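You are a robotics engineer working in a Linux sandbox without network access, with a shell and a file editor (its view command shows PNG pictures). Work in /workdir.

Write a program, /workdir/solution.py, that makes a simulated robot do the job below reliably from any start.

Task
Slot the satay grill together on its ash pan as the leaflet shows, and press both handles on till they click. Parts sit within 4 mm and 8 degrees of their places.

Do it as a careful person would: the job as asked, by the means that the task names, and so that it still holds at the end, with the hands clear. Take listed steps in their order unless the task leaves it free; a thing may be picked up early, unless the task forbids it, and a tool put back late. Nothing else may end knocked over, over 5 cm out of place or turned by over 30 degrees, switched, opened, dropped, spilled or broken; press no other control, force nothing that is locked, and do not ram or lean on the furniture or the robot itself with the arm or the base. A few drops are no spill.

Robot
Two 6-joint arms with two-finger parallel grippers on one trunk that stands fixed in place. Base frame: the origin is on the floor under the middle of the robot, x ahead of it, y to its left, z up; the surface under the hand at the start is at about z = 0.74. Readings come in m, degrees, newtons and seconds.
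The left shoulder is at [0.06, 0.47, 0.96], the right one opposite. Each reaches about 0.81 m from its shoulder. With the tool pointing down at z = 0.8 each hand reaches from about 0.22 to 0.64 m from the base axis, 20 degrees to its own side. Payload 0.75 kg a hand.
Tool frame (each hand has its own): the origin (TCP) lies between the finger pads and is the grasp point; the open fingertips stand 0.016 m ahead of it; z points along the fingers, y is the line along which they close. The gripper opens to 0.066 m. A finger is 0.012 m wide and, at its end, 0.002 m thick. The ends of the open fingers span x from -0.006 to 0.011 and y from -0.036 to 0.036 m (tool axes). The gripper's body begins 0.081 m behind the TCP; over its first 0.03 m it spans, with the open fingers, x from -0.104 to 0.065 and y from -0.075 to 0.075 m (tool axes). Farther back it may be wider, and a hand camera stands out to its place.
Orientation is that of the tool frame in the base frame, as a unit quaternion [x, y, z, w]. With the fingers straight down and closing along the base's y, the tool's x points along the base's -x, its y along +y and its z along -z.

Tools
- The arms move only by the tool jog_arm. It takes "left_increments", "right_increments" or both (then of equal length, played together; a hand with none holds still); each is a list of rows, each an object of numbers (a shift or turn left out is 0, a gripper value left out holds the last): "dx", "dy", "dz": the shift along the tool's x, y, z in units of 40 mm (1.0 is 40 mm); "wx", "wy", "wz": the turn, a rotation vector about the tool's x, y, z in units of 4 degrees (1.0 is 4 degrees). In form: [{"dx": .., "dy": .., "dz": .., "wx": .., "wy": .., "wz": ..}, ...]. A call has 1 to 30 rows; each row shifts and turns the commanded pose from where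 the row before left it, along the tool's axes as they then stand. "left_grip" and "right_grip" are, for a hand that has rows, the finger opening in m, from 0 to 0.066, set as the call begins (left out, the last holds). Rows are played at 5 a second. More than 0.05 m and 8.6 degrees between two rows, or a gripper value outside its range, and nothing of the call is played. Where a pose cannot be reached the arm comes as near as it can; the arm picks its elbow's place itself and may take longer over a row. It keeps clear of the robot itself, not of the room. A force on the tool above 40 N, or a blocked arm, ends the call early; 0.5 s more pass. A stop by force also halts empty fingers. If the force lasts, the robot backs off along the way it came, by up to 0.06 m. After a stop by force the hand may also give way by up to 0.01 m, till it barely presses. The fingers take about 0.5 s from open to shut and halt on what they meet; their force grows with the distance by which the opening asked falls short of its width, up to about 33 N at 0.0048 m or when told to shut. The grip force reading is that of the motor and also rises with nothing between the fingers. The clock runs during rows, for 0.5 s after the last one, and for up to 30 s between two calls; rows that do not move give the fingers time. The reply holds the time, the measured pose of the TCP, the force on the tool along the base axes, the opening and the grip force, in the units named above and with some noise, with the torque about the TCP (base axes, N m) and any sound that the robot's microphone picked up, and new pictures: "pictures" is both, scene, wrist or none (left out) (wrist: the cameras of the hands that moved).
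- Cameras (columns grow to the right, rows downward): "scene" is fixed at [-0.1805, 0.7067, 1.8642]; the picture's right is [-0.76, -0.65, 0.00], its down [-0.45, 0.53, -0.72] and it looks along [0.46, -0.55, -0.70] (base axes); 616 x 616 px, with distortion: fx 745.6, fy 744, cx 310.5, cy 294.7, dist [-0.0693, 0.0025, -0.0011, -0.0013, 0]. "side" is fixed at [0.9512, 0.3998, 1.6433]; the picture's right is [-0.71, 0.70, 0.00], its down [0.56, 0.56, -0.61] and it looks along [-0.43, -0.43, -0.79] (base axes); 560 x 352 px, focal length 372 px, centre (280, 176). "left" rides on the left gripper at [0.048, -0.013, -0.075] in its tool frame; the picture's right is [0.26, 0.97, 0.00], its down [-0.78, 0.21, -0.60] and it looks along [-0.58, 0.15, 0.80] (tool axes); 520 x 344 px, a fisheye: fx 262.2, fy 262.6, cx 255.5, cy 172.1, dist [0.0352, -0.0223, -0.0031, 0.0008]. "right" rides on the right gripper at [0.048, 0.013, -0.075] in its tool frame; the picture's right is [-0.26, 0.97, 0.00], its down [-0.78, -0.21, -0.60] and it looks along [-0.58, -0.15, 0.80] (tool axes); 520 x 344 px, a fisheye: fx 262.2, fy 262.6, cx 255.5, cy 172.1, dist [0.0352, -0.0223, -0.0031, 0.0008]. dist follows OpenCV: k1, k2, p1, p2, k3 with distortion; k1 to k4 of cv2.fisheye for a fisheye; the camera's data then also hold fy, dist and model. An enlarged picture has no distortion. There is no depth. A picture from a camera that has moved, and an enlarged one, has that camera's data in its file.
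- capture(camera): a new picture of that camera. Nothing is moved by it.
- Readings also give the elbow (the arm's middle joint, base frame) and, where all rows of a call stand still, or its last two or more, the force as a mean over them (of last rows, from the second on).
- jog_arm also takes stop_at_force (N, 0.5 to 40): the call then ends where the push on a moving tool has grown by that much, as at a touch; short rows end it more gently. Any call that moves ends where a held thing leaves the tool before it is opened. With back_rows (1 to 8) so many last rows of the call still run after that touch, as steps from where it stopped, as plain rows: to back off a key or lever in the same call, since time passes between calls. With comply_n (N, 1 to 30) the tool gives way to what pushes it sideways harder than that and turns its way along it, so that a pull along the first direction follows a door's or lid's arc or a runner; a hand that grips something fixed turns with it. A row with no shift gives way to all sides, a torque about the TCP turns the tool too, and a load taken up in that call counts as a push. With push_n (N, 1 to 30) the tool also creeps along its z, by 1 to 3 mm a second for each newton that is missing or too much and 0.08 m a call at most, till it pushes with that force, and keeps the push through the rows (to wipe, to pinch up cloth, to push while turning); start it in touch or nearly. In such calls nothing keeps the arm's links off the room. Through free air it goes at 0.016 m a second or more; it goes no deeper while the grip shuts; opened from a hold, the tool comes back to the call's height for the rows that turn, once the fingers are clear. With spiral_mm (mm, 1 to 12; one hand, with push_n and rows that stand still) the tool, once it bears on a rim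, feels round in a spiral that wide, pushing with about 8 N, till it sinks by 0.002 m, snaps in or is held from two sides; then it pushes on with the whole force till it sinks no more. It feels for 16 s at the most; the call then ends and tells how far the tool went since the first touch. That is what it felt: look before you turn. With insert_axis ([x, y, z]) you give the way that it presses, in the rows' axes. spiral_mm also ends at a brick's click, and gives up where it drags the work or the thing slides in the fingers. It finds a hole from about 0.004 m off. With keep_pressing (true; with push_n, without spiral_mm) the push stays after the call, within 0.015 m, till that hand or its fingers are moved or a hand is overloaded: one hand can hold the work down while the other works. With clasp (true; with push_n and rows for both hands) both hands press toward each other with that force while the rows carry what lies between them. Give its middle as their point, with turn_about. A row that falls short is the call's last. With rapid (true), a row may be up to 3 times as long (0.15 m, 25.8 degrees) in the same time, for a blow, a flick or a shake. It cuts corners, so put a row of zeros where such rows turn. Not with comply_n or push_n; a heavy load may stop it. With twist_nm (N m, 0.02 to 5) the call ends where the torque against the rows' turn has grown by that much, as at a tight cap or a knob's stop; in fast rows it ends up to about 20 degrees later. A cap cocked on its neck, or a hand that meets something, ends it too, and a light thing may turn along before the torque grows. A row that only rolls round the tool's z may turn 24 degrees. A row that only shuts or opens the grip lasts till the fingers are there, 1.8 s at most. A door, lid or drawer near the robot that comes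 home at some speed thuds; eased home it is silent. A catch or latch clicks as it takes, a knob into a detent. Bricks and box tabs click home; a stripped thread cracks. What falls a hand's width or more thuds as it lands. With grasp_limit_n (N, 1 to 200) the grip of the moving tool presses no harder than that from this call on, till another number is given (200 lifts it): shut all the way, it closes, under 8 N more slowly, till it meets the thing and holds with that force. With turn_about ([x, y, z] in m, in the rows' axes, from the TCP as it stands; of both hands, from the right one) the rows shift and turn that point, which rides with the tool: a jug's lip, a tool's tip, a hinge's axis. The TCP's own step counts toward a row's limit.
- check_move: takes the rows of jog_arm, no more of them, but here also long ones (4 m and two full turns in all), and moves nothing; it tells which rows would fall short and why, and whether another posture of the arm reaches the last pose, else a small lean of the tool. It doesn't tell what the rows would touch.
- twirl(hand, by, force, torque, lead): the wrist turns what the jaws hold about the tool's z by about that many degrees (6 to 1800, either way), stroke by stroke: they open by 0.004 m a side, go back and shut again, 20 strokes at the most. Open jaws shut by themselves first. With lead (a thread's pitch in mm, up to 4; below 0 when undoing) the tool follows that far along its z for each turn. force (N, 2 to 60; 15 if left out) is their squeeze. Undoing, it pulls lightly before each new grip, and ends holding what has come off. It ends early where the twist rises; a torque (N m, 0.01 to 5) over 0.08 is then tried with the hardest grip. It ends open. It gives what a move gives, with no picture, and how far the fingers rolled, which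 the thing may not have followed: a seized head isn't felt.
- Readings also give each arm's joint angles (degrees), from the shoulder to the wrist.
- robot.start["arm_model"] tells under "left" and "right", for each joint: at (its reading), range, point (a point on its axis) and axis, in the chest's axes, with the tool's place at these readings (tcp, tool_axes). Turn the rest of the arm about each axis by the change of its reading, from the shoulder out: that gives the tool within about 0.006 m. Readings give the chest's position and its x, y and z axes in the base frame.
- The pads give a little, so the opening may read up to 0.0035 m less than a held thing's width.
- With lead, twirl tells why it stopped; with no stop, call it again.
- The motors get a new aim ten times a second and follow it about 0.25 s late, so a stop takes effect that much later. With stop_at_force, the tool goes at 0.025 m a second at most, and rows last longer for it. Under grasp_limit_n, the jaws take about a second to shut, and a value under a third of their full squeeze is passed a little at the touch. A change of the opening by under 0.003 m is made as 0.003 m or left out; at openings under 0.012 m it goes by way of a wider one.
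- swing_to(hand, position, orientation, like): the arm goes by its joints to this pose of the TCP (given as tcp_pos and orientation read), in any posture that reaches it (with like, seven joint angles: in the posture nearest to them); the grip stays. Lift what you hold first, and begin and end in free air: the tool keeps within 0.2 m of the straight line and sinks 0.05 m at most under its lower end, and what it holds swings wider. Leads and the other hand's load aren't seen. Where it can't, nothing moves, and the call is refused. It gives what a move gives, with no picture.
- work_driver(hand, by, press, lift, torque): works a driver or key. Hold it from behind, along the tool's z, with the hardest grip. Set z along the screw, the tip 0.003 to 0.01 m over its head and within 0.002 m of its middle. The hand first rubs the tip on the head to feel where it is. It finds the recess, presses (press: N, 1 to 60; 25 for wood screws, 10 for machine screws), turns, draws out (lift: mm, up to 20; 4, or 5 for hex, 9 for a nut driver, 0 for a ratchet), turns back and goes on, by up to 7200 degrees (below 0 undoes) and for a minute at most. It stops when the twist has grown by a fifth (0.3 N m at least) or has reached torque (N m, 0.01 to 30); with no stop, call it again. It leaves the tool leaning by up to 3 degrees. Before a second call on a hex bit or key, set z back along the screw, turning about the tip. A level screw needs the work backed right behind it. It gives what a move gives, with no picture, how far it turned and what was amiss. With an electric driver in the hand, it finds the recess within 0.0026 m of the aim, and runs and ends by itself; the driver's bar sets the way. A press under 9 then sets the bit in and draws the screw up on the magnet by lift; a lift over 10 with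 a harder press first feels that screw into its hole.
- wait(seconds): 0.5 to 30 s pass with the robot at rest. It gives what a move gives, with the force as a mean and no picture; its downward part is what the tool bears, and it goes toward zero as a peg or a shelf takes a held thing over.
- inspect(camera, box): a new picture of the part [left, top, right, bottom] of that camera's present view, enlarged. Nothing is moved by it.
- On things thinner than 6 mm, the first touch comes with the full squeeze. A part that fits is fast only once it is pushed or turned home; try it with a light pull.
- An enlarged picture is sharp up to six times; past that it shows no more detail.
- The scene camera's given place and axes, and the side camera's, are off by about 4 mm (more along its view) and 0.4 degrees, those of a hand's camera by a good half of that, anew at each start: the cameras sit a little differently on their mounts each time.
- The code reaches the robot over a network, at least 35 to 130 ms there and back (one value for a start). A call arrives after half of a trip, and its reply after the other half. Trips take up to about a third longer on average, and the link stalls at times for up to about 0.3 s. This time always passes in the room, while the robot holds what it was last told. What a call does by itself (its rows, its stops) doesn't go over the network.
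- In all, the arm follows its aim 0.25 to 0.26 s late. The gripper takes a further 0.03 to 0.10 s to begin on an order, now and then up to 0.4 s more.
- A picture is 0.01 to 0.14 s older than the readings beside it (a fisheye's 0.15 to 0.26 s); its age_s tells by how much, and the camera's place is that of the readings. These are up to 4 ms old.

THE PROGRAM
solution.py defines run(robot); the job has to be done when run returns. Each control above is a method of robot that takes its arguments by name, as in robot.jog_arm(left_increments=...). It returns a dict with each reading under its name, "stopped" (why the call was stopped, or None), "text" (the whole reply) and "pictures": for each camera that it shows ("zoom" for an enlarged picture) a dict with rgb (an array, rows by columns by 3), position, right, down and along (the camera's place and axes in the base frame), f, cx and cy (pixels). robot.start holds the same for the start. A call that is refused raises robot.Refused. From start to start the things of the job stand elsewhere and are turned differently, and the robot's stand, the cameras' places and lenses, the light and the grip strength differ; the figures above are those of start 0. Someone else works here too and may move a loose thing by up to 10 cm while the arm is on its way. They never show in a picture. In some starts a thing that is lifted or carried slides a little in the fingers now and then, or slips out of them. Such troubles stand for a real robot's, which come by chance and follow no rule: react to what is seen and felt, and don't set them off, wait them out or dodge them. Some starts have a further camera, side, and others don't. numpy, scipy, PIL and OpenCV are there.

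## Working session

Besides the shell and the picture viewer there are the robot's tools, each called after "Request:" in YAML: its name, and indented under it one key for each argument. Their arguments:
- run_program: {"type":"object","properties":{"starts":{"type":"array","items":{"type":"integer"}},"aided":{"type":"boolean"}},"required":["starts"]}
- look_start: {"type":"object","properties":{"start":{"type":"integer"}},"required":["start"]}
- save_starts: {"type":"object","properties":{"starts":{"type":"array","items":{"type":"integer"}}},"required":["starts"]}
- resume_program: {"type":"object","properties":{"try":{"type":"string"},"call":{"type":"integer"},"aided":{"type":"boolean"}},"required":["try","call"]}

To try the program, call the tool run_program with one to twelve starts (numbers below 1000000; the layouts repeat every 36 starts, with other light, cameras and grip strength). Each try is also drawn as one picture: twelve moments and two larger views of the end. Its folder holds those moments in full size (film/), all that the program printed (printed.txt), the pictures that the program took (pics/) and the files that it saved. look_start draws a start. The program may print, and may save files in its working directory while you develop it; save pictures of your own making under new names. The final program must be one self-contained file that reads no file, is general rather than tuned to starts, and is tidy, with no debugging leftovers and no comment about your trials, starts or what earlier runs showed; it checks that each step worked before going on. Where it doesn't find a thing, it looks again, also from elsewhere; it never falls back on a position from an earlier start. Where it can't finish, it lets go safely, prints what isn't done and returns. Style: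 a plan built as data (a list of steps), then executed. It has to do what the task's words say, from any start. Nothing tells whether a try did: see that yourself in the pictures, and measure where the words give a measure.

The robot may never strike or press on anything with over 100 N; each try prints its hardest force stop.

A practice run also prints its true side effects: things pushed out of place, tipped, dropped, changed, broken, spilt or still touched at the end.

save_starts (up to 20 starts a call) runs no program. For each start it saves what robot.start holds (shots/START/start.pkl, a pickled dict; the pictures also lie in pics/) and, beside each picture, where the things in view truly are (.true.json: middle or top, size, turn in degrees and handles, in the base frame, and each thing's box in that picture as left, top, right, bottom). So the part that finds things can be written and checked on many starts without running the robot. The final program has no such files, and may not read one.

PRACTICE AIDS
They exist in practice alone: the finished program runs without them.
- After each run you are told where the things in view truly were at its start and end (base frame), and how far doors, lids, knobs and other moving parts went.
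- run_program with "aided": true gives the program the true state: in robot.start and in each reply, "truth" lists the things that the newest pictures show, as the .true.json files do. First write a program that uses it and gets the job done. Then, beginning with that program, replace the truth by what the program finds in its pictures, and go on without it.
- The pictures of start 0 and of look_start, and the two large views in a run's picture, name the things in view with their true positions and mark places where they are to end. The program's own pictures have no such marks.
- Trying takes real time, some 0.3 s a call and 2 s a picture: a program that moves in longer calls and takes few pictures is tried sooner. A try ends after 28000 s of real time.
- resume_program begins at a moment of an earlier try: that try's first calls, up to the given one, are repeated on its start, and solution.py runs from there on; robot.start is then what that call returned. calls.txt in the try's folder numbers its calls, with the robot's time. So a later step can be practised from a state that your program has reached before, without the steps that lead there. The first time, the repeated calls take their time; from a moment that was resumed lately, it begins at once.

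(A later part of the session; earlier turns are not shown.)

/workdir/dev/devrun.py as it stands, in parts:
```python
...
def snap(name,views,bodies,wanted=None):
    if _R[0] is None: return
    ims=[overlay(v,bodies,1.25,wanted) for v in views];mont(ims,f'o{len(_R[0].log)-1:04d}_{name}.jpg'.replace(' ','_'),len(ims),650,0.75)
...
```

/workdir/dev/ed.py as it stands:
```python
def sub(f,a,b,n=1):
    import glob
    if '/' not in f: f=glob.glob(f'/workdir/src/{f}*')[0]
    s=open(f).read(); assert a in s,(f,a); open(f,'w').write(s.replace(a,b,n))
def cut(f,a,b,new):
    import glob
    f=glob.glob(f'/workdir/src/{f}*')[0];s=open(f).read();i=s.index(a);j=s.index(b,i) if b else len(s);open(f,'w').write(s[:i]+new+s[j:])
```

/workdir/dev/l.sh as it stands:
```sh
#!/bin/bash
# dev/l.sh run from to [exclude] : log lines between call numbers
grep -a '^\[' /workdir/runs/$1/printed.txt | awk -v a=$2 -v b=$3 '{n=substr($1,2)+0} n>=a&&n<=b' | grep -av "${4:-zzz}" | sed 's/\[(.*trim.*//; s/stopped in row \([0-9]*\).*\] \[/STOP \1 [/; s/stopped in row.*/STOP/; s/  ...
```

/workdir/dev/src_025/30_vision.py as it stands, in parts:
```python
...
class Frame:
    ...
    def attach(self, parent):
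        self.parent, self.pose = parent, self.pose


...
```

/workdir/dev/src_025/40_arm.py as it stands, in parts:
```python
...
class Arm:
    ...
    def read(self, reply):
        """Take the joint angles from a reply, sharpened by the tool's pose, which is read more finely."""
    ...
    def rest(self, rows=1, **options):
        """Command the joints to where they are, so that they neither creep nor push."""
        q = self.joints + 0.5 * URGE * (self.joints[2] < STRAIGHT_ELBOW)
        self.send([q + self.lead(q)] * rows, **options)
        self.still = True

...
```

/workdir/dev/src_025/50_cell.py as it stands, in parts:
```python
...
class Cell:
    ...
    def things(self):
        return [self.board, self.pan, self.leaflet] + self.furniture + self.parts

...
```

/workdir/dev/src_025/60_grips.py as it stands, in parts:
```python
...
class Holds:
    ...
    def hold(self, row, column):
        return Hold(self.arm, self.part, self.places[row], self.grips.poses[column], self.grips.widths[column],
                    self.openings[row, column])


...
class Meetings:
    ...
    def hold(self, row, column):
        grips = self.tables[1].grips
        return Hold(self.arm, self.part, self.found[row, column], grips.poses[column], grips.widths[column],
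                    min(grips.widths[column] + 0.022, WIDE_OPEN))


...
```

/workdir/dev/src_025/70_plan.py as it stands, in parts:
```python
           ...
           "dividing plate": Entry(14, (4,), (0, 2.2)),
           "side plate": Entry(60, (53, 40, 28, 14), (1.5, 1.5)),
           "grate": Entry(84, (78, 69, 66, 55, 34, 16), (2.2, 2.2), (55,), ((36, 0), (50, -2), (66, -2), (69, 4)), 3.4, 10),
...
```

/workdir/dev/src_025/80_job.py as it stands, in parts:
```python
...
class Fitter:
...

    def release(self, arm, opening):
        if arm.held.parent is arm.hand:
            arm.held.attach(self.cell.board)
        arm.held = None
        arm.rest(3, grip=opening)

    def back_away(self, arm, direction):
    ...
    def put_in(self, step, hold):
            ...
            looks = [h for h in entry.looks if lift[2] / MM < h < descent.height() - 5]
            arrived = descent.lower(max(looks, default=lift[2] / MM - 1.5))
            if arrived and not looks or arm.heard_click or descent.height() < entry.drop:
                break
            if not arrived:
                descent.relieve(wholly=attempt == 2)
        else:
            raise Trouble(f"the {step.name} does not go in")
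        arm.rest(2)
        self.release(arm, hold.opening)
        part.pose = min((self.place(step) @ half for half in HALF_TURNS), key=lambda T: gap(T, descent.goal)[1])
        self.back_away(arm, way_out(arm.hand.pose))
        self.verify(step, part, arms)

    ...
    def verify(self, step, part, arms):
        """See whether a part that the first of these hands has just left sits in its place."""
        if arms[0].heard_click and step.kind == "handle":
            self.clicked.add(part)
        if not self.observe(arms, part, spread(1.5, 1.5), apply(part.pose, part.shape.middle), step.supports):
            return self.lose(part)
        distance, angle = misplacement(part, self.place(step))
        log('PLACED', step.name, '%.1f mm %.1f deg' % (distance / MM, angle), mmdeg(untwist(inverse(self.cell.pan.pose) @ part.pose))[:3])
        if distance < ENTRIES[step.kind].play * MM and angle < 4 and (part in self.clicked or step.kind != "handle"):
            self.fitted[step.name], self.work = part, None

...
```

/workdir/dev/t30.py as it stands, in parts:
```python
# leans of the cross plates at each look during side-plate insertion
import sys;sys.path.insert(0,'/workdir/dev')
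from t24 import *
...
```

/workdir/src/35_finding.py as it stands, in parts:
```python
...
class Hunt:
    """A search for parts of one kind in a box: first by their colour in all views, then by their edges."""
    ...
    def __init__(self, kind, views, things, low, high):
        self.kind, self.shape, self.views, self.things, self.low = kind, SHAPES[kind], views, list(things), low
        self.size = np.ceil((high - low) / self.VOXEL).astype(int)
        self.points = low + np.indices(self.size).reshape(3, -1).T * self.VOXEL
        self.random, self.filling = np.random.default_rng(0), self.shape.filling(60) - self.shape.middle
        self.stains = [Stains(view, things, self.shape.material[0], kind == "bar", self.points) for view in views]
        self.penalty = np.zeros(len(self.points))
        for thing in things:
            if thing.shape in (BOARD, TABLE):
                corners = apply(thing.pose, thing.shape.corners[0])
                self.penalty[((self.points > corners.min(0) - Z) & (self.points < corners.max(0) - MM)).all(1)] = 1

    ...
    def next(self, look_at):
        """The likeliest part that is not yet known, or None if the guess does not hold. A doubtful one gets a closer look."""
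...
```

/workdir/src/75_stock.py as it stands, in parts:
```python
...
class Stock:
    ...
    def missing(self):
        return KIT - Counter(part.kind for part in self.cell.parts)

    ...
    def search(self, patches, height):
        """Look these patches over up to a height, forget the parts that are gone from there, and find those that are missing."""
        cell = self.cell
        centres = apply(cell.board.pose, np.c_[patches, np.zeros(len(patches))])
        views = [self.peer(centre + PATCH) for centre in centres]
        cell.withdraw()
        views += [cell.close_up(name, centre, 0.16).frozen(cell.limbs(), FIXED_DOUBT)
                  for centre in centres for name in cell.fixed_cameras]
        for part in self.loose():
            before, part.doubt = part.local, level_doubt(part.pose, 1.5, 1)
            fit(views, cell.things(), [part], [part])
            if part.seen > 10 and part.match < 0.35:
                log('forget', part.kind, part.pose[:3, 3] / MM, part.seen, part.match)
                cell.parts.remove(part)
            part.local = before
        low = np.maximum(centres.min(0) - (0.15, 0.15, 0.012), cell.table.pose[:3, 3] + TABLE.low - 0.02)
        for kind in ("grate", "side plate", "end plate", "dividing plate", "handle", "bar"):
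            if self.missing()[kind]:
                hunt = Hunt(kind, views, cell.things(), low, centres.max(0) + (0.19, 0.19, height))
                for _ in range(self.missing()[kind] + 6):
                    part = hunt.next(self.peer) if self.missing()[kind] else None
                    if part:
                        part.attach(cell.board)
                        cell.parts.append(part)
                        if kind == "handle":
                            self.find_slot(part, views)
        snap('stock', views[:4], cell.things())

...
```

```bash
cd /workdir && dev/l.sh 025_start58 205 260 'route\|aim' 120 | head -50
```

```text
[205] swing 14.5 29.8 [25.4, -11.0, -14.4]
[206] swing 14.1 34.2 [27.5, -12.4, -13.6]
[207] swing 13.9 38.2 [26.5, -12.5, -13.6]
[208] swing 13.9 40.5 [30.9, -13.6, -15.8]
[209] swing 14.8 45.2 [26.8, -12.0, -14.5]
[210] swing 14.4 46.0 [30.6, -12.2, -16.3]
[211] swing 16.0 50.8 [27.1, -13.3, -15.1]
[212] swing 15.6 52.9 [31.2, -13.9, -15.5]
[213] swing 16.5 57.7 [29.1, -13.7, -14.3]
[214] swing 16.1 62.6 [26.3, -12.9, -13.0]
[215] swing 15.7 66.5 [27.4, -14.2, -13.9]
[224] BOARD AT [-37.14 -1.06 -0. 0.01 0. 4.6 ] [82, 81, 596, 598, 616]
[224] way hand_to_hand 10.9 l#2 c0.8 lean30 at(27,56) w3/31 s502 n8 | r#208 c0.6 lean50 at(-18,57) w3/25 s501 n2 | r#4 c
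[226] travel left 44 err [-0.08 -0.19 0.11 0.39 -0.27 -0.15]
[230] see side plate 87 0.89 [ 0.11 -0.22 0.13 -4.14 -0.19 -0.03] 
[231] glide left 1 miss 1.40 mm 0.49 deg 
[233] glide left 1 miss 0.43 mm 0.07 deg 
[234] grasp left side plate 2.8 [-0.17 -0.06 0.29 0. -0.01 -0.03]
[235] way hand_to_hand 10.1 r#0 c0.6 lean50 at(-18,57) w3/25 s501 n1 | r#4 c7.0 lean50 at(-18,57) w3/31 s570 n35
[237] travel left 16 err [ 0.1 -0.15 0.28 -0.55 0.03 0.19]
[240] travel right 35 err [ 0.05 -0.2 0.24 -0.16 -0.2 -0.28]
[245] see side plate 82 0.9 [-0.25 0.06 -1.12 0. -0.34 0.11] 
[246] glide right 1 miss 2.15 mm 0.61 deg 
[248] glide right 1 miss 1.39 mm 0.32 deg 
[249] grasp right side plate 2.8 [-0.57 -0.06 1.12 0.25 -0.13 0.15]
[251] way directly 7.1 r#4 c7.1 lean50 at(-18,58) w3/31 s570 n2
[252] travel right 18 err [-0.13 -0.36 1.51 0.28 -0.4 -0.71]
[254] travel left 11 err [-0.15 0.11 -0.18 0.46 0.16 -0.09]
[259] see side plate 180 0.93 [-0.21 0.65 0.12 0.5 0.22 0.23] 
[260] line [-0.97 0.72 0.42 -0.16 0.16 0. ]
```

```bash
cd /workdir && cat > dev/t32.py <<'E'
import glob,re,sys
import numpy as np
rows=[]
for d in sorted(glob.glob('/workdir/runs/02[345]_start*')):
    L=open(d+'/printed.txt',errors='ignore').read().splitlines()
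    last=None;way=None
    for l in L:
        if ' down ' in l: last=l
        if ' way ' in l: way=l
        m=re.search(r'PLACED (\w+ end plate|dividing plate) (\S+) mm (\S+) deg \[(.*?)\]',l)
        if m:
            v=[float(x) for x in re.search(r'down \S+ \[(.*?)\]',last)[1].split()]
            w=re.search(r'(\w)#\d+ c\S+ lean(\d+) at\((\S+?),(\S+?)\) w\d+/(\d+) s(\d+)',way)
            rows.append((float(m[3]),d[14:],m[1][:5],v,w.groups(),last.split()[0]))
rows.sort(key=lambda r:-r[0])
for r in rows[:40:2]+rows[45::6]: print(r[0],r[1],r[5],r[2],r[3],' '.join(r[4]))
A=np.array([r[3] for r in rows]);t=np.array([r[0]>1.5 for r in rows])
print(t.sum(),len(t),np.abs(A[t]).mean(0).round(2),np.abs(A[~t]).mean(0).round(2))
E
python3 dev/t32.py
```

```text
5.6 023_start42 [95 right [1.42, 1.24, 1.82, 0.17, -0.12, 0.16] r 50 -32 64 31 477
5.4 023_start44 [171 left  [0.19, 0.3, -0.27, 0.05, -0.27, -0.08] l 20 -9 93 31 559
5.4 024_start20 [116 right [0.35, 0.71, 0.15, 0.04, -0.3, -0.18] r 40 -31 64 31 460
5.4 025_start16 [97 right [-0.32, -0.47, 0.24, -0.16, 0.33, -0.21] r 40 31 65 31 459
5.3 023_start44 [265 left  [0.34, -0.55, 0.68, 0.09, -0.01, 0.06] l 20 -9 94 31 559
5.3 025_start43 [244 left  [-0.82, -0.12, -0.41, 0.22, 0.19, -0.09] l 20 9 96 31 562
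5.2 023_start44 [195 left  [-0.05, -0.74, -0.08, 0.25, -0.1, -0.04] l 30 -10 93 31 539
5.2 023_start44 [242 left  [0.81, -0.45, -0.47, -0.26, -0.09, 0.19] l 20 -9 92 31 559
5.2 024_start45 [151 left  [-0.81, 0.23, 0.01, 0.04, 0.01, -0.06] l 30 9 92 31 534
5.2 025_start43 [219 left  [-0.51, -0.25, -0.13, -0.06, 0.05, -0.16] l 20 8 92 31 563
5.1 023_start16 [125 left  [0.37, -0.89, 0.77, 0.01, 0.08, -0.1] l 20 -10 93 31 557
5.1 023_start48 [119 right [-0.4, -0.17, 0.13, -0.08, 0.07, 0.05] r 10 0 90 31 558
5.0 023_start53 [122 right [0.1, 0.54, 0.23, 0.14, 0.07, 0.16] r 10 -0 93 31 555
4.3 023_start37 [191 divid [0.06, -2.09, 2.1, 0.58, -0.92, -0.63] l 50 -31 52 31 568
4.3 025_start46 [177 divid [0.36, -0.45, 1.2, 0.15, -0.08, -0.04] l 40 -31 52 31 559
4.0 024_start22 [177 divid [-0.05, 1.46, -0.2, 0.19, 0.02, -0.1] r 40 31 51 31 530
3.6 025_start43 [164 right [-0.13, 0.92, 0.29, -0.01, 0.11, -0.09] r 1 -0 93 31 531
2.7 024_start50 [123 right [0.94, 0.85, 0.25, -0.15, -0.25, 0.16] r 20 1 93 31 528
2.3 025_start58 [96 right [-1.24, -1.42, 1.99, -0.17, 0.33, -0.05] r 30 31 63 31 485
0.6 023_start42 [121 right [-0.55, 0.41, 0.25, 0.27, -0.04, -0.06] r 20 -10 90 31 556
0.4 023_start53 [211 divid [0.05, -0.61, 1.16, 0.12, -0.2, -0.16] l 50 -29 53 31 567
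0.3 023_start41 [123 right [0.68, 0.64, 0.79, 0.44, -0.22, -0.25] r 10 -0 93 31 558
0.3 024_start50 [163 left  [-0.48, 0.89, 0.41, 0.23, -0.08, 0.32] l 20 2 94 31 554
0.3 025_start54 [161 divid [-0.61, -0.0, 0.39, 0.15, 0.36, -0.31] l 50 -31 51 31 570
0.2 023_start39 [171 divid [-0.13, -1.54, 0.73, -0.54, 0.02, 0.08] r 50 31 51 31 556
0.2 023_start49 [124 left  [-0.23, 0.63, 0.39, 0.1, 0.04, -0.05] l 20 8 92 31 554
0.2 024_start45 [96 right [0.03, -1.16, 0.07, -0.29, 0.01, -0.11] r 40 31 64 31 461
0.2 025_start46 [93 right [-0.08, 0.79, 0.3, 0.14, -0.01, 0.18] r 40 -31 66 31 432
0.2 025_start75 [176 divid [-0.95, -1.35, 0.82, 0.02, -0.03, -0.05] r 50 29 52 31 558
0.1 023_start38 [170 left  [0.36, 0.51, -0.12, -0.19, 0.15, -0.06] l 20 9 93 31 560
0.1 023_start45 [173 left  [-0.94, -0.08, 0.1, 0.34, 0.17, -0.0] l 20 10 94 31 556
0.1 024_start16 [128 left  [0.54, 0.56, 0.7, -0.03, -0.22, 0.06] l 20 10 93 31 560
0.1 024_start20 [172 left  [-0.14, 0.53, 0.55, -0.01, -0.03, 0.08] l 20 9 94 31 562
0.1 024_start37 [165 divid [-0.12, -0.24, 0.59, -0.37, 0.13, 0.02] l 50 -31 52 31 567
0.1 025_start43 [186 right [-0.67, 0.18, 0.15, 0.07, -0.03, 0.1] r 0 0 93 31 531
0.1 025_start75 [97 right [0.87, 0.79, 0.58, 0.22, -0.16, 0.09] r 40 -31 64 31 495
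38 139 [0.49 0.64 0.53 0.14 0.14 0.13] [0.52 0.61 0.6  0.14 0.13 0.14]
```

```bash
cd /workdir && cat > /tmp/e.py <<'E'
import sys;sys.path.insert(0,'/workdir/dev')
from ed import *
sub('80','''    def release(self, arm, opening):
        if arm.held.parent is arm.hand:
            arm.held.attach(self.cell.board)
        arm.held = None
        arm.rest(3, grip=opening)
''','''    def release(self, arm, opening, gently=False):
        """Let go; gently, the part first comes to rest between the loosened fingers."""
        if arm.held.parent is arm.hand:
            arm.held.attach(self.cell.board)
        arm.held = None
        if gently:
            arm.rest(4, grip=arm.held_width + 3.5 * MM)
        arm.rest(3, grip=opening)
''')
sub('80','''        arm.rest(2)
        self.release(arm, hold.opening)
        part.pose = min(''','''        arm.rest(2)
        self.release(arm, hold.opening, gently=step.name in CROSS_PLATES)
        part.pose = min(''')
sub('80','''        if distance < ENTRIES[step.kind].play * MM and angle < 4 and (part in self.clicked or step.kind != "handle"):
''','''        straight = angle < (1.5 if step.name in CROSS_PLATES and SIDE_PLATES[0] not in self.fitted else 4)
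        if straight and distance < ENTRIES[step.kind].play * MM and (part in self.clicked or step.kind != "handle"):
''')
sub('70','(53, 40, 28, 14), (1.5, 1.5))','(53, 40, 28, 14), (4.5, 1.5))')
sub('35','''        self.points = low + np.indices(self.size).reshape(3, -1).T * self.VOXEL
''','''        self.points = low.astype("f") + np.indices(self.size, "f").reshape(3, -1).T * self.VOXEL
''')
sub('35','self.penalty = np.zeros(len(self.points))','self.penalty = np.zeros(len(self.points), "f")')
cut('75','''            if self.missing()[kind]:
                hunt = Hunt(''','''        snap('stock\'''','''            if self.missing()[kind]:
                self.gather(Hunt(kind, views, cell.things(), low, centres.max(0) + (0.19, 0.19, height)))
''')
sub('75','''    def find_slot(self''','''    def gather(self, hunt):
        """Take the parts that a search turns up into the stock."""
        for _ in range(self.missing()[hunt.kind] + 6):
            part = self.missing()[hunt.kind] and hunt.next(self.peer)
            if part:
                part.attach(self.cell.board)
                self.cell.parts.append(part)
                if part.kind == "handle":
                    self.find_slot(part, hunt.views)

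    def find_slot(self''')
E
python3 /tmp/e.py && cat src/30_vision.py
```

```text
# ----------------------------------------------------------------------------- seeing

class Frame:
    """A thing, hand or camera: its pose on its parent, and how unsure that is (None: sure)."""

    def __init__(self, local, parent=None, shape=None, doubt=None, kind=None, traced=True):
        self.local, self.parent, self.shape, self.doubt, self.kind = local, parent, shape, doubt, kind
        self.traced = traced
        self.seen, self.match = 0, 0.0

    @property
    def pose(self):
        return self.local if self.parent is None else self.parent.pose @ self.local

    @pose.setter
    def pose(self, T):
        self.local = T if self.parent is None else inverse(self.parent.pose) @ T

    def lineage(self):
        return [self] + ([] if self.parent is None else self.parent.lineage())

    def attach(self, parent):
        self.parent, self.pose = parent, self.pose


def tint(rgb):
    """Log brightness and two log hues; steps in them don't depend on exposure or colour cast."""
    return np.log(np.asarray(rgb, "f") + 6) @ np.array([[1 / 3, 1, -0.5], [1 / 3, 0, 1], [1 / 3, -1, -0.5]], "f")


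UPRIGHT, LEVEL, STRAYS = np.array(list(MATERIALS.values())).transpose(1, 0, 2)
Hits = namedtuple("Hits", "distance body face material normal")
Traces = namedtuple("Traces", "body edge point slope pixel across scale step stray weight")


class View:
    """A picture with its lens and the frame of its camera."""

    def __init__(self, picture, frame):
        self.rgb, self.frame = np.asarray(picture["rgb"], "f"), frame
        self.focal = np.array([picture["f"], picture.get("fy", picture["f"])])
        self.centre = np.array([picture["cx"], picture["cy"]]) - 0.5
        self.dist = np.array(picture.get("dist", np.zeros(5)), float)
        self.fisheye = picture.get("model") == "fisheye"
        self.size = np.array(self.rgb.shape[1::-1])
        self.blinds, self.seen, self.match = [], 0, 0.0

    def frozen(self, moving, doubt):
        """This view as it stays valid after the camera and the moving bodies have gone elsewhere."""
        view = copy.copy(self)
        view.frame = Frame(self.frame.pose, doubt=doubt)
        view.blinds = [Frame(body.pose, shape=body.shape, traced=False) for body in moving]
        return view

    def project(self, points):
        """Pixels of points in the base frame; those outside the lens's field land far away."""
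        x, y, z = np.moveaxis(apply(inverse(self.frame.pose), points), -1, 0)
        k, r = self.dist, np.hypot(x, y) + 1e-12
        angle = np.arctan2(r, z)
        if self.fisheye:
            grow = angle * np.polyval([*k[::-1], 1], angle ** 2) / r
            u, v = x * grow, y * grow
        else:
            x, y = x / np.maximum(z, 1e-6), y / np.maximum(z, 1e-6)
            r2 = x * x + y * y
            grow = np.polyval([k[4], k[1], k[0], 1], r2)
            u = x * grow + 2 * k[2] * x * y + k[3] * (r2 + 2 * x * x)
            v = y * grow + 2 * k[3] * x * y + k[2] * (r2 + 2 * y * y)
        return np.where((angle < 1.04)[..., None], np.stack([u, v], -1) * self.focal + self.centre, -1e4)

    def rays(self, pixels):
        lens = np.array([[self.focal[0], 0, self.centre[0]], [0, self.focal[1], self.centre[1]], [0, 0, 1]])
        undo = cv2.fisheye.undistortPoints if self.fisheye else cv2.undistortPoints
        flat = undo(np.array(pixels, float).reshape(-1, 1, 2), lens, self.dist).reshape(-1, 2)
        return unit(np.c_[flat, np.ones(len(flat))]) @ self.frame.pose[:3, :3].T

    def shows(self, pixels, margin=0):
        return np.all((pixels >= margin) & (pixels <= self.size - 1 - margin), -1)

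    def colours(self, pixels):
        return cv2.remap(self.rgb, pixels.astype("f"), None, cv2.INTER_LINEAR, borderMode=cv2.BORDER_REPLICATE)


def cast(bodies, origin, rays):
    """What each ray meets first."""
    n = len(rays)
    hits = Hits(np.full(n, np.inf), np.full(n, -1), np.zeros(n, int), np.zeros(n, int), np.tile(Z, (n, 1)))
    for k, body in enumerate(bodies):
        T = body.pose
        distance, face = body.shape.cast((origin - T[:3, 3]) @ T[:3, :3], rays @ T[:3, :3])
        new = np.flatnonzero(distance < hits.distance)
        hits.distance[new], hits.body[new], hits.face[new] = distance[new], k, face[new]
        hits.material[new] = body.shape.material[face[new] // 6]
        hits.normal[new] = body.shape.normal.reshape(-1, 3)[face[new]] @ T[:3, :3].T
    return hits


def visible(view, bodies, points):
    """Which of these points a view shows, with nothing in front of them."""
    eye = view.frame.pose[:3, 3]
    hits = cast(bodies + view.blinds, eye, unit(points - eye))
    return view.shows(view.project(points), 12) & (hits.distance > np.linalg.norm(points - eye, axis=1) - 6 * MM)


def outline(view, body, spacing):
    """Points on the edges of a body that face the camera, about spacing pixels apart."""
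    shape, T, eye = body.shape, body.pose, view.frame.pose[:3, 3]
    facing = np.einsum("nij,nj->ni", shape.sides, apply(inverse(T), eye) - shape.point) > 0
    k = np.flatnonzero(facing.any(1))
    point = apply(T, shape.point[k])
    pixel = view.project(point)
    along = view.project(point + shape.step[k] @ T[:3, :3].T) - pixel
    pitch = np.linalg.norm(along, axis=1) + 1e-6
    keep = view.shows(pixel, 5) & (shape.index[k] % np.ceil(spacing / pitch) == 0) & (shape.room[k] * pitch > 1.8)
    return shape.edge[k[keep]], point[keep], pixel[keep], unit(along[keep])[:, ::-1] * (1, -1)


def trace(view, bodies, wanted, spacing=7):
    """The model's edges that should show in a view, with the step in colour to expect at each."""
    eye = view.frame.pose[:3, 3]
    outlines = [outline(view, body, spacing) for body in wanted]
    body = np.repeat([bodies.index(b) for b in wanted], [len(o[0]) for o in outlines])
    if not len(body):
        return None
    edge, point, pixel, across = map(np.concatenate, zip(*outlines))
    probes = pixel[:, None] + across[:, None] * np.array([-3, -0.8, 0.8, 3])[:, None]
    hits = Hits(*(a.reshape(len(body), 4, *a.shape[1:]) for a in cast(bodies + view.blinds, eye, view.rays(probes))))
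    distance = np.linalg.norm(point - eye, axis=1)
    scale = view.focal[0] / distance
    ahead = (distance[:, None] - hits.distance[:, 1:3]) / (1.5 * MM + 4 / scale)[:, None]
    own = hits.body[:, 1:3] == body[:, None]
    visible = (own & (ahead > -4)).any(1) & (ahead < np.where(own, 2, 1)).all(1)
    tints = UPRIGHT[hits.material] + np.maximum(hits.normal[..., 2:], 0) * (LEVEL - UPRIGHT)[hits.material]
    step = tints[:, 2] - tints[:, 1]
    stray = np.hypot(STRAYS[hits.material[:, 1]], STRAYS[hits.material[:, 2]])
    crease = hits.material[:, 1] == hits.material[:, 2]
    stray[crease] *= 0.7
    strength = np.linalg.norm(step, axis=1)
    clutter = np.linalg.norm(tints[:, [0, 3]] - tints[:, 1:3], axis=2).max(1)
    weight = np.where(crease, 0.4, 1.0) * np.where(clutter > 0.1, 0.4, 1.0)
    keep = visible & (strength > 0.13) & (clutter < 0.7 * strength)
    slope = np.stack([((view.project(point + 1e-5 * a) - pixel) * across).sum(1) / 1e-5 for a in (X, Y, Z)], 1)
    traces = Traces(body, edge + 1000 * body, point, slope, pixel, across, scale, step, stray, weight)
    return Traces(*(a[keep] for a in traces)) if keep.any() else None


def search(view, traces, reach, count=5):
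    """For each traced point, the likeliest edges in the picture across it: offsets and merits."""
    offsets = np.arange(-int(reach.max()) - 3, int(reach.max()) + 4)
    line = traces.pixel[:, None] + traces.across[:, None] * offsets[:, None]
    along = traces.across[:, None, ::-1] * (1, -1)
    profile = sum(view.colours(line + t * along) for t in (-1.3, 0, 1.3)) / 3
    slope = np.linalg.norm(profile[:, 2:] - profile[:, :-2], axis=2)
    before, here, after = slope[:, :-2], slope[:, 1:-1], slope[:, 2:]
    place = offsets[2:-2] + 0.5 * (after - before) / np.maximum(2 * here - before - after, 1e-6)
    tints = tint(profile)
    step = tints[:, 4:] - tints[:, :-4]
    place += 0.2 * np.clip(step[..., 0], -1.5, 1.5)
    expected = 0.9 * traces.step[:, None]
    misfit = ((step - expected) ** 2 / (traces.stray[:, None] ** 2 + (0.2 * expected) ** 2)).sum(2)
    size = np.linalg.norm(step, axis=2) / np.maximum(0.12, 0.3 * np.linalg.norm(expected, axis=2))
    merit = np.exp(-0.3 * misfit) * size ** 4 / (1 + size ** 4) * here ** 2 / (here ** 2 + 36)
    merit *= (here > before) & (here >= after) & (np.abs(place) <= reach[:, None]) & view.shows(line[:, 2:-2], 2)
    tops = np.argsort(-merit, 1)[:, :count]
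    merit = np.take_along_axis(merit, tops, 1)
    return np.where(merit > 0, np.take_along_axis(place, tops, 1), 0), merit


class Evidence:
    """Edges found near the model's in some views, and how these shift as the free frames move."""

    def __init__(self, views, bodies, free, covariance, wanted):
        self.bodies, columns = bodies, []
        for number, view in enumerate(views):
            riders = view.frame.lineage()
            signs = np.array([[int(f in b.lineage()) - int(f in riders) for f in free] for b in bodies])
            moving = [b for b, s in zip(bodies, signs) if b in wanted and s.any()]
            traces = trace(view, bodies, moving) if moving else None
            if traces is None:
                continue
            J = np.hstack([signs[traces.body, k, None] * np.c_[
                traces.slope @ T[:3, :3], np.cross(traces.point - T[:3, 3], traces.slope) @ T[:3, :3]]
                for k, T in enumerate(f.pose for f in free)])
            noise = np.hypot(0.45, 0.2 * MM * traces.scale)
            reach = np.minimum(3 * np.sqrt(((J @ covariance) * J).sum(1)) + 2 + 3 * noise, 70)
            _, group, size = np.unique(traces.edge, return_inverse=True, return_counts=True)
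            weight = traces.weight / (1 + size[group] / 6)
            columns.append((J, *search(view, traces, reach), noise, weight, traces.body, np.full(len(J), number)))
        if not columns:
            columns = [(np.zeros((0, 6 * len(free))), *np.zeros((2, 0, 5)), *np.zeros((4, 0)))]
        self.J, self.offset, self.merit, self.noise, self.weight, self.body, self.view = \
            map(np.concatenate, zip(*columns))

    def support(self, motion, blur):
        miss = self.offset - (self.J @ motion)[:, None]
        return self.merit * np.exp(-0.5 * miss ** 2 / (2 * self.noise ** 2 + blur ** 2)[:, None])

    def settle(self, motion, centre, information, blurs):
        """Climb from a motion to the nearest best one. Gives its score, it, and its information."""
        for blur in blurs:
            support = 12 * self.support(motion, blur)
            share = support / (1 + support.sum(1, keepdims=True))
            weight = self.weight / (self.noise ** 2 + blur ** 2)
            total = information + (self.J.T * (weight * share.sum(1))) @ self.J
            motion = np.linalg.solve(total, information @ centre + self.J.T @ (weight * (share * self.offset).sum(1)))
        score = self.weight @ np.log1p(12 * self.support(motion, blurs[-1]).max(1))
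        return score - 0.5 * (motion - centre) @ information @ (motion - centre), motion, total

    def agreement(self, motion, chosen):
        """How much edge should show among the chosen points, and the share of it that does."""
        weight = self.weight[chosen]
        found = np.minimum(self.support(motion, 0.5)[chosen].max(1) / 0.25, 1)
        return weight.sum(), float(weight @ found / max(weight.sum(), 1e-6))


def fit(views, bodies, free, wanted=None, guesses=12, rounds=3):
    """Move the free frames, within their doubt, till the edges of the wanted bodies match the views."""
    wanted = [b for b in (bodies if wanted is None else wanted) if b.traced]
    origins = [f.local for f in free]
    prior = block_diag(*(f.doubt for f in free))
    information, covariance = np.linalg.inv(prior), prior
    random = np.random.default_rng(0)
    for stage in range(rounds):
        evidence = Evidence(views, bodies, free, covariance, wanted)
        centre = np.concatenate([untwist(inverse(f.local) @ T) for f, T in zip(free, origins)])
        sway = np.sqrt(np.median(np.r_[((evidence.J @ covariance) * evidence.J).sum(1), 1]))
        starts = [(np.zeros(len(centre)), min(sway, 12))]
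        if stage == 0:
            draws = random.standard_normal((guesses, len(centre))) @ np.linalg.cholesky(prior).T
            starts += [(draw, min(sway / 2, 8)) for draw in draws]
        tries = [evidence.settle(start, centre, information, np.geomspace(max(blur, 1), 0.7, 8))
                 for start, blur in starts]
        score, motion, total = evidence.settle(max(tries, key=lambda t: t[0])[1], centre, information, [0.5, 0, 0])
        for frame, part in zip(free, motion.reshape(-1, 6)):
            frame.local = frame.local @ twist(part)
        posterior = np.linalg.inv(total)
        covariance = 2 * posterior + 0.01 * prior
        if np.abs(evidence.J @ motion).max(initial=0) < 4:
            break
    for k, frame in enumerate(free):
        frame.doubt = posterior[6 * k:6 * k + 6, 6 * k:6 * k + 6]
    for body in wanted:
        body.seen, body.match = evidence.agreement(motion, evidence.body == bodies.index(body))
    for k, view in enumerate(views):
        view.seen, view.match = evidence.agreement(motion, evidence.view == k)
    return score


def refit(views, bodies, part, starts, **effort):
    """Fit a part from each of some starts, given as a bonus, a pose on its parent and a doubt; keep the best outcome."""
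    found = []
    for bonus, part.local, part.doubt in starts:
        found.append((bonus + fit(views, bodies, [part], [part], **effort), (part.local, part.seen, part.match)))
    part.local, part.seen, part.match = best(found)


def camera_pose(picture):
    axes = np.array([picture["right"], picture["down"], picture["along"]]).T
    return pose(picture["position"], Rotation.from_matrix(axes).as_matrix())
```

```bash
cd /workdir && cat src/60_grips.py
```

```text
# ------------------------------------------------------------------------------ grips

Grips = namedtuple("Grips", "poses widths costs")
# The gripper as balls in the tool's x-z plane: x, z and radius.
BALLS = np.array([(3, 9, 9), (0, -15, 17), (0, -48, 30), (0, -95, 42), (48, -90, 30), (-72, -114, 42),
                  (0, -160, 40), (0, -205, 48)]) * MM
HOOK_PLAY = 10
# Ways that cost more than the first are taken only if need be, and those over the second never.
DEAR, DEAREST = 45, 80


def face_grips(shape, points):
    """Grips on a plate's faces at these points, from every side on which its edge is near."""
    for (x, z), lean in itertools.product(points, range(-180, 180, 10)):
        T = tool_pose((x * MM, 0, z * MM), 0, lean)
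        tip, behind = shape.outside(apply(T, np.outer((13, -42), Z * MM))).min(1)
        if tip < 0.1 * MM and behind > 2.5 * MM:
            yield T, 3, 0


def tip_grips(points, leans, heading, width, cost=0.0):
    """Grips that bring the lower corner of the fingertips to the height of these points."""
    for (x, z), lean in itertools.product(points, leans):
        height = z + FINGER_HALF_WIDTH * abs(np.sin(lean * DEG))
        yield tool_pose((x * MM, 0, height * MM), heading, lean) @ pose(-FINGERTIP * Z), width, cost


def rolled_grips(shape, roll):
    """Grips from above on a block that lies rolled over."""
    _, width, height = np.abs(roll[:3, :3] @ (shape.high - shape.low))
    lying = pose(height / 2 * Z) @ roll @ pose(-shape.middle)
    for T, *rest in tip_grips(mirrored((0, 4), (21, 4)), range(-48, 49, 12), 0, width / MM):
        yield inverse(lying) @ T, *rest


def hooks(shape, along):
    """Poses of the shut fingers that end a little way off the side of a lying part, this far along it."""
    top = min(shape.high[2] / MM, 25)
    for heading, lean in itertools.product((55, 90, 125), range(-40, 57, 8)):
        place = np.array([along, shape.high[1] / MM + HOOK_PLAY + max(lean, 0) / 7, top - 5.5 + FINGER_HALF_WIDTH * abs(np.sin(lean * DEG))])
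        yield tool_pose(place * MM, heading, lean) @ pose(-FINGERTIP * Z), 0, abs(heading - 90) / 35


def collect(weight, *lists):
    """Each grip with the hand either way round. It costs the more, the harder the part's weight turns it."""
    rows = [(T @ flip @ pose(-FINGERTIP * X), width * MM, cost)
            for T, width, cost in itertools.chain(*lists) for flip in HALF_TURNS]
    poses, widths, costs = map(np.array, zip(*rows))
    offsets = (poses @ pose(12 * MM * Z + FINGERTIP * X))[:, 0, 3]
    return Grips(poses, widths, costs + (offsets / 0.06) ** 2 + (offsets * weight / 0.085) ** 4)


def mirrored(*points):
    return sorted({(s * x, z) for x, z in points for s in SIGNS})


GRIPS = {kind: collect(WEIGHTS[kind], *lists) for kind, lists in {
    "end plate": [face_grips(SHAPES["end plate"], mirrored((0, 93), (9, 93), (31, 64), (52, 28), (0, 11)))],
    "dividing plate": [face_grips(SHAPES["dividing plate"], mirrored((0, 52), (15, 52), (31, 52), (52, 28), (0, 11)))],
    "side plate": [face_grips(SHAPES["side plate"], mirrored((0, 55), (18, 57), (27, 56), (36, 55), (45, 56), (54, 57)))],
    "grate": [tip_grips(mirrored(point), range(-45, 46, 3), 0, 4, cost)
              for point, cost in (((0, 29), 0), ((0, 34), 1.5), ((8, 34), 4))]
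    + [tip_grips([(0, z)], range(-45, 46, 3), 90, 28, cost) for z, cost in ((29, 1), (34, 2))],
    "bar": [tip_grips(mirrored((0, 1.4), (14, 1.4), (28, 1.4), (48, 1.4)), range(-56, 57, 8), 0, 8)],
    "handle": [tip_grips([(0, 6)], range(-48, 49, 6), 0, 22), tip_grips(mirrored((13, 6)), range(-48, 49, 12), 0, 22, 3)]
    + [rolled_grips(SHAPES["handle"], roll) for roll in ROLLS[1:]],
}.items()}
PRESSES = collect(0, tip_grips([(0, SHAPES["handle"].high[2] / MM)], range(-48, 49, 6), 0, 0))
HOOKS = {kind: {along: collect(0, hooks(SHAPES[kind], along)) for along in places}
         for kind, places in (("grate", [0]), ("bar", [0, -42, 42]), ("handle", [0, -18, 18]))}
# The outer end plate's rack, by which the board can be held once it is empty.
RACK = np.array([*RACKS[2][1:3], 0]) * MM
RACK_GRIPS = collect(0, [(shifted(T, RACK), *rest) for T, *rest in tip_grips([(15, 2.5)], (10, 16), 0, 20)])


def way_out(tools):
    """The direction nearest to straight up in which open fingers come off a part."""
    across = tools[..., :3, 1]
    return unit(Z - across * across[..., 2:] - 0.05 * tools[..., :3, 2] * np.abs(across[..., 2:]))


def crowding(first, second):
    """For each pair out of two stacks of grips on one part, how much the two hands are in each other's way."""
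    a, b = (np.einsum("nij,bj->nbi", poses[:, :3], np.c_[np.insert(BALLS[:, :2], 1, 0, 1), np.ones(len(BALLS))])
            for poses in (first, second))
    room = np.min([cdist(a[:, i], b[:, j]) - BALLS[i, 2] - BALLS[j, 2]
                   for i, j in itertools.product(range(len(BALLS)), repeat=2)], 0)
    return np.where(room > 6 * MM, (12 * MM / np.maximum(room, MM)) ** 2, np.inf)


Hold = namedtuple("Hold", "arm part where grip width opening")


class Holds:
    """What it costs one arm to hold a part at each of some poses (rows) by each of some grips (columns).

    At first only the arm's reach is counted. Whether the hand has room is checked on demand.
    """

    def __init__(self, cell, arm, part, grips, places, surcharges, rises):
        self.cell, self.arm, self.part, self.grips, self.places = cell, arm, part, grips, np.array(places)
        tools = (self.places[:, None] @ grips.poses).reshape(-1, 4, 4)
        raised = tools.copy()
        raised[:, :3, 3] += way_out(tools) * np.repeat(np.broadcast_to(rises, len(places)), len(grips.poses))[:, None]
        lowest = (tools[:, 2, [0, 2]] @ BALLS[:, :2].T - BALLS[:, 2])[:, 3:].min(1) + tools[:, 2, 3] - BOARD_TOP
        costs = np.maximum(arm.strain(tools), arm.strain(raised)) + arm.aversion(tools) + 1.5 * (1 + tools[:, 2, 2])
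        costs += np.where(lowest > 0, np.maximum(1 - lowest / 0.06, 0) * 2, np.inf)
        self.costs = costs.reshape(len(places), -1) + np.reshape(surcharges, (-1, 1)) + grips.costs / 2
        self.openings = {}

    def confirm(self, row, column):
        """Tells whether this cost already takes the room into account; from now on it does."""
        if (row, column) in self.openings:
            return True
        cell, arm, place, width = self.cell, self.arm, self.places[row], self.grips.widths[column]
        q = arm.joints_for(place @ self.grips.poses[column])
        bulk = [body for body in arm.gripper + arm.links if body not in arm.tips]
        gone = [self.part] + cell.other(arm).gripper + cell.other(arm).links
        self.openings[row, column], surcharge = None, np.inf
        room = min(cell.room(arm, q, min(width + 14 * MM, WIDE_OPEN), gone + arm.tips, 15 * MM), clearance(
            [Frame(self.grips.poses[column], shape=PALM)], [Frame(pose(), shape=self.part.shape)]))
        if room > 1.5 * MM:
            for play, least, price in ((28, 0.7, 0), (21, 0.7, 0.1), (14, 0.7, 0.4), (9, 0.7, 1.2), (5, 0.5, 4), (4, -2, 12)):
                opening = min(width + play * MM, WIDE_OPEN)
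                if cell.room(arm, q, opening + play * MM / 4, gone + bulk, 2 * MM) > least * MM:
                    self.openings[row, column], surcharge = opening, price + (8 * MM / room) ** 2
                    break
        self.costs[row, column] += surcharge
        return False

    def best(self, column):
        return self, self.costs[:, column].argmin(), column

    def hold(self, row, column):
        return Hold(self.arm, self.part, self.places[row], self.grips.poses[column], self.grips.widths[column],
                    self.openings[row, column])


class InHand:
    """The hold that an arm already has on a part, as a table with one entry that costs nothing."""

    def __init__(self, arm):
        self.arm, self.costs = arm, np.zeros((1, 1))
        self.grips = Grips(inverse(arm.held.local)[None], np.array([arm.held_width]), np.zeros(1))

    def confirm(self, row, column):
        return True

    def best(self, column):
        return self, 0, column


# Poses of a part's middle, from the board's, at which one hand may pass it to the other.
MEETINGS = np.array([pose((x, y, z), turn(Z, yaw) @ turn(X, tilt) @ turn(Y, roll))
                     for x, y, z in ((-0.12, 0, 0.15), (-0.12, 0.08, 0.15), (-0.11, 0.04, 0.23))
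                     for yaw in range(0, 360, 20) for tilt in (0, -30, 30) for roll in range(-180, 180, 20)])


class Meetings:
    """What it costs to pass a part from each grip of one arm (rows) to each grip of the other (columns).

    At first only the room for the two hands is counted. A place to meet is sought on demand.
    """

    def __init__(self, cell, part, source, seat):
        self.cell, self.part, self.tables, self.arm = cell, part, (source, seat), seat.arm
        self.places = cell.board.pose @ MEETINGS @ pose(-part.shape.middle)
        self.costs, self.found, self.strains = crowding(source.grips.poses, seat.grips.poses), {}, {}

    def strain(self, table, column):
        if (table, column) not in self.strains:
            tools = self.places @ table.grips.poses[column]
            self.strains[table, column] = table.arm.strain(tools) + table.arm.aversion(tools) + np.maximum(0.5 + tools[:, 2, 2], 0) ** 2
        return self.strains[table, column]

    def confirm(self, row, column):
        if (row, column) in self.found:
            return True
        source, seat = self.tables
        giver, taker = source.arm, seat.arm
        strains = self.strain(source, row) + self.strain(seat, column) + 0.05 * (1 - self.places[:, 2, 2])
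        self.found[row, column], surcharge = None, np.inf
        for k in np.argsort(strains)[:8]:
            giver.posture(giver.joints_for(self.places[k] @ source.grips.poses[row]), 0.025)
            things = [thing for thing in self.cell.things() if thing is not self.part]
            free = (clearance(giver.gripper + giver.links + [Frame(self.places[k], shape=self.part.shape)], things) > 0.02
                    and self.cell.room(taker, taker.joints_for(self.places[k] @ seat.grips.poses[column]), 0.025,
                                       [self.part], 7 * MM) > 6 * MM)
            giver.posture(giver.joints, giver.opening)
            if free:
                self.found[row, column], surcharge = self.places[k], strains[k]
                break
        self.costs[row, column] += surcharge
        return False

    def hold(self, row, column):
        grips = self.tables[1].grips
        return Hold(self.arm, self.part, self.found[row, column], grips.poses[column], grips.widths[column],
                    min(grips.widths[column] + 0.022, WIDE_OPEN))


# Ways to get a part from its source to its seat. Each gives its least cost and the holds along it.

def directly(source, seat):
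    costs = source.costs.min(0) + seat.costs.min(0)
    return costs.min(), [source.best(costs.argmin()), seat.best(costs.argmin())]


def hand_to_hand(source, meetings, seat):
    costs = source.costs.min(0)[:, None] + meetings.costs + seat.costs.min(0)
    first, second = np.unravel_index(costs.argmin(), costs.shape)
    return costs.min() + 2.5, [source.best(first), (meetings, first, second), seat.best(second)]


def by_the_board(source, down, up, seat):
    there, onward = source.costs.min(0) + down.costs, up.costs + seat.costs.min(0)
    costs = there.min(1) + onward.min(1)
    spot = costs.argmin()
    first, second = there[spot].argmin(), onward[spot].argmin()
    return costs.min() + 2.5, [source.best(first), (down, spot, first), (up, spot, second), seat.best(second)]


def by_raking(hook, pick):
    return hook.costs.min() + 2 * pick.costs.min(), [table.best(table.costs.min(0).argmin()) for table in (hook, pick)]


def cheapest(ways, most=DEAREST):
    """The holds along the cheapest of these ways, each given as a function and its arguments, or None."""
    queue = [(0, k) for k in range(len(ways))]
    while queue and queue[0][0] < most:
        _, k = heapq.heappop(queue)
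        cost, entries = ways[k][0](*ways[k][1:])
        entries_by_effort = sorted(entries[::-1], key=lambda entry: isinstance(entry[0], Meetings))
        if cost < most and (not queue or cost <= queue[0][0]) and all(t.confirm(*at) for t, *at in entries_by_effort):
            if entries[0][0] is not entries[1][0]: log('way', ways[k][0].__name__, round(cost, 1), describe(entries))
            return [table.hold(*at) for table, *at in entries if not isinstance(table, InHand)]
        heapq.heappush(queue, (cost, k))
    return None
```

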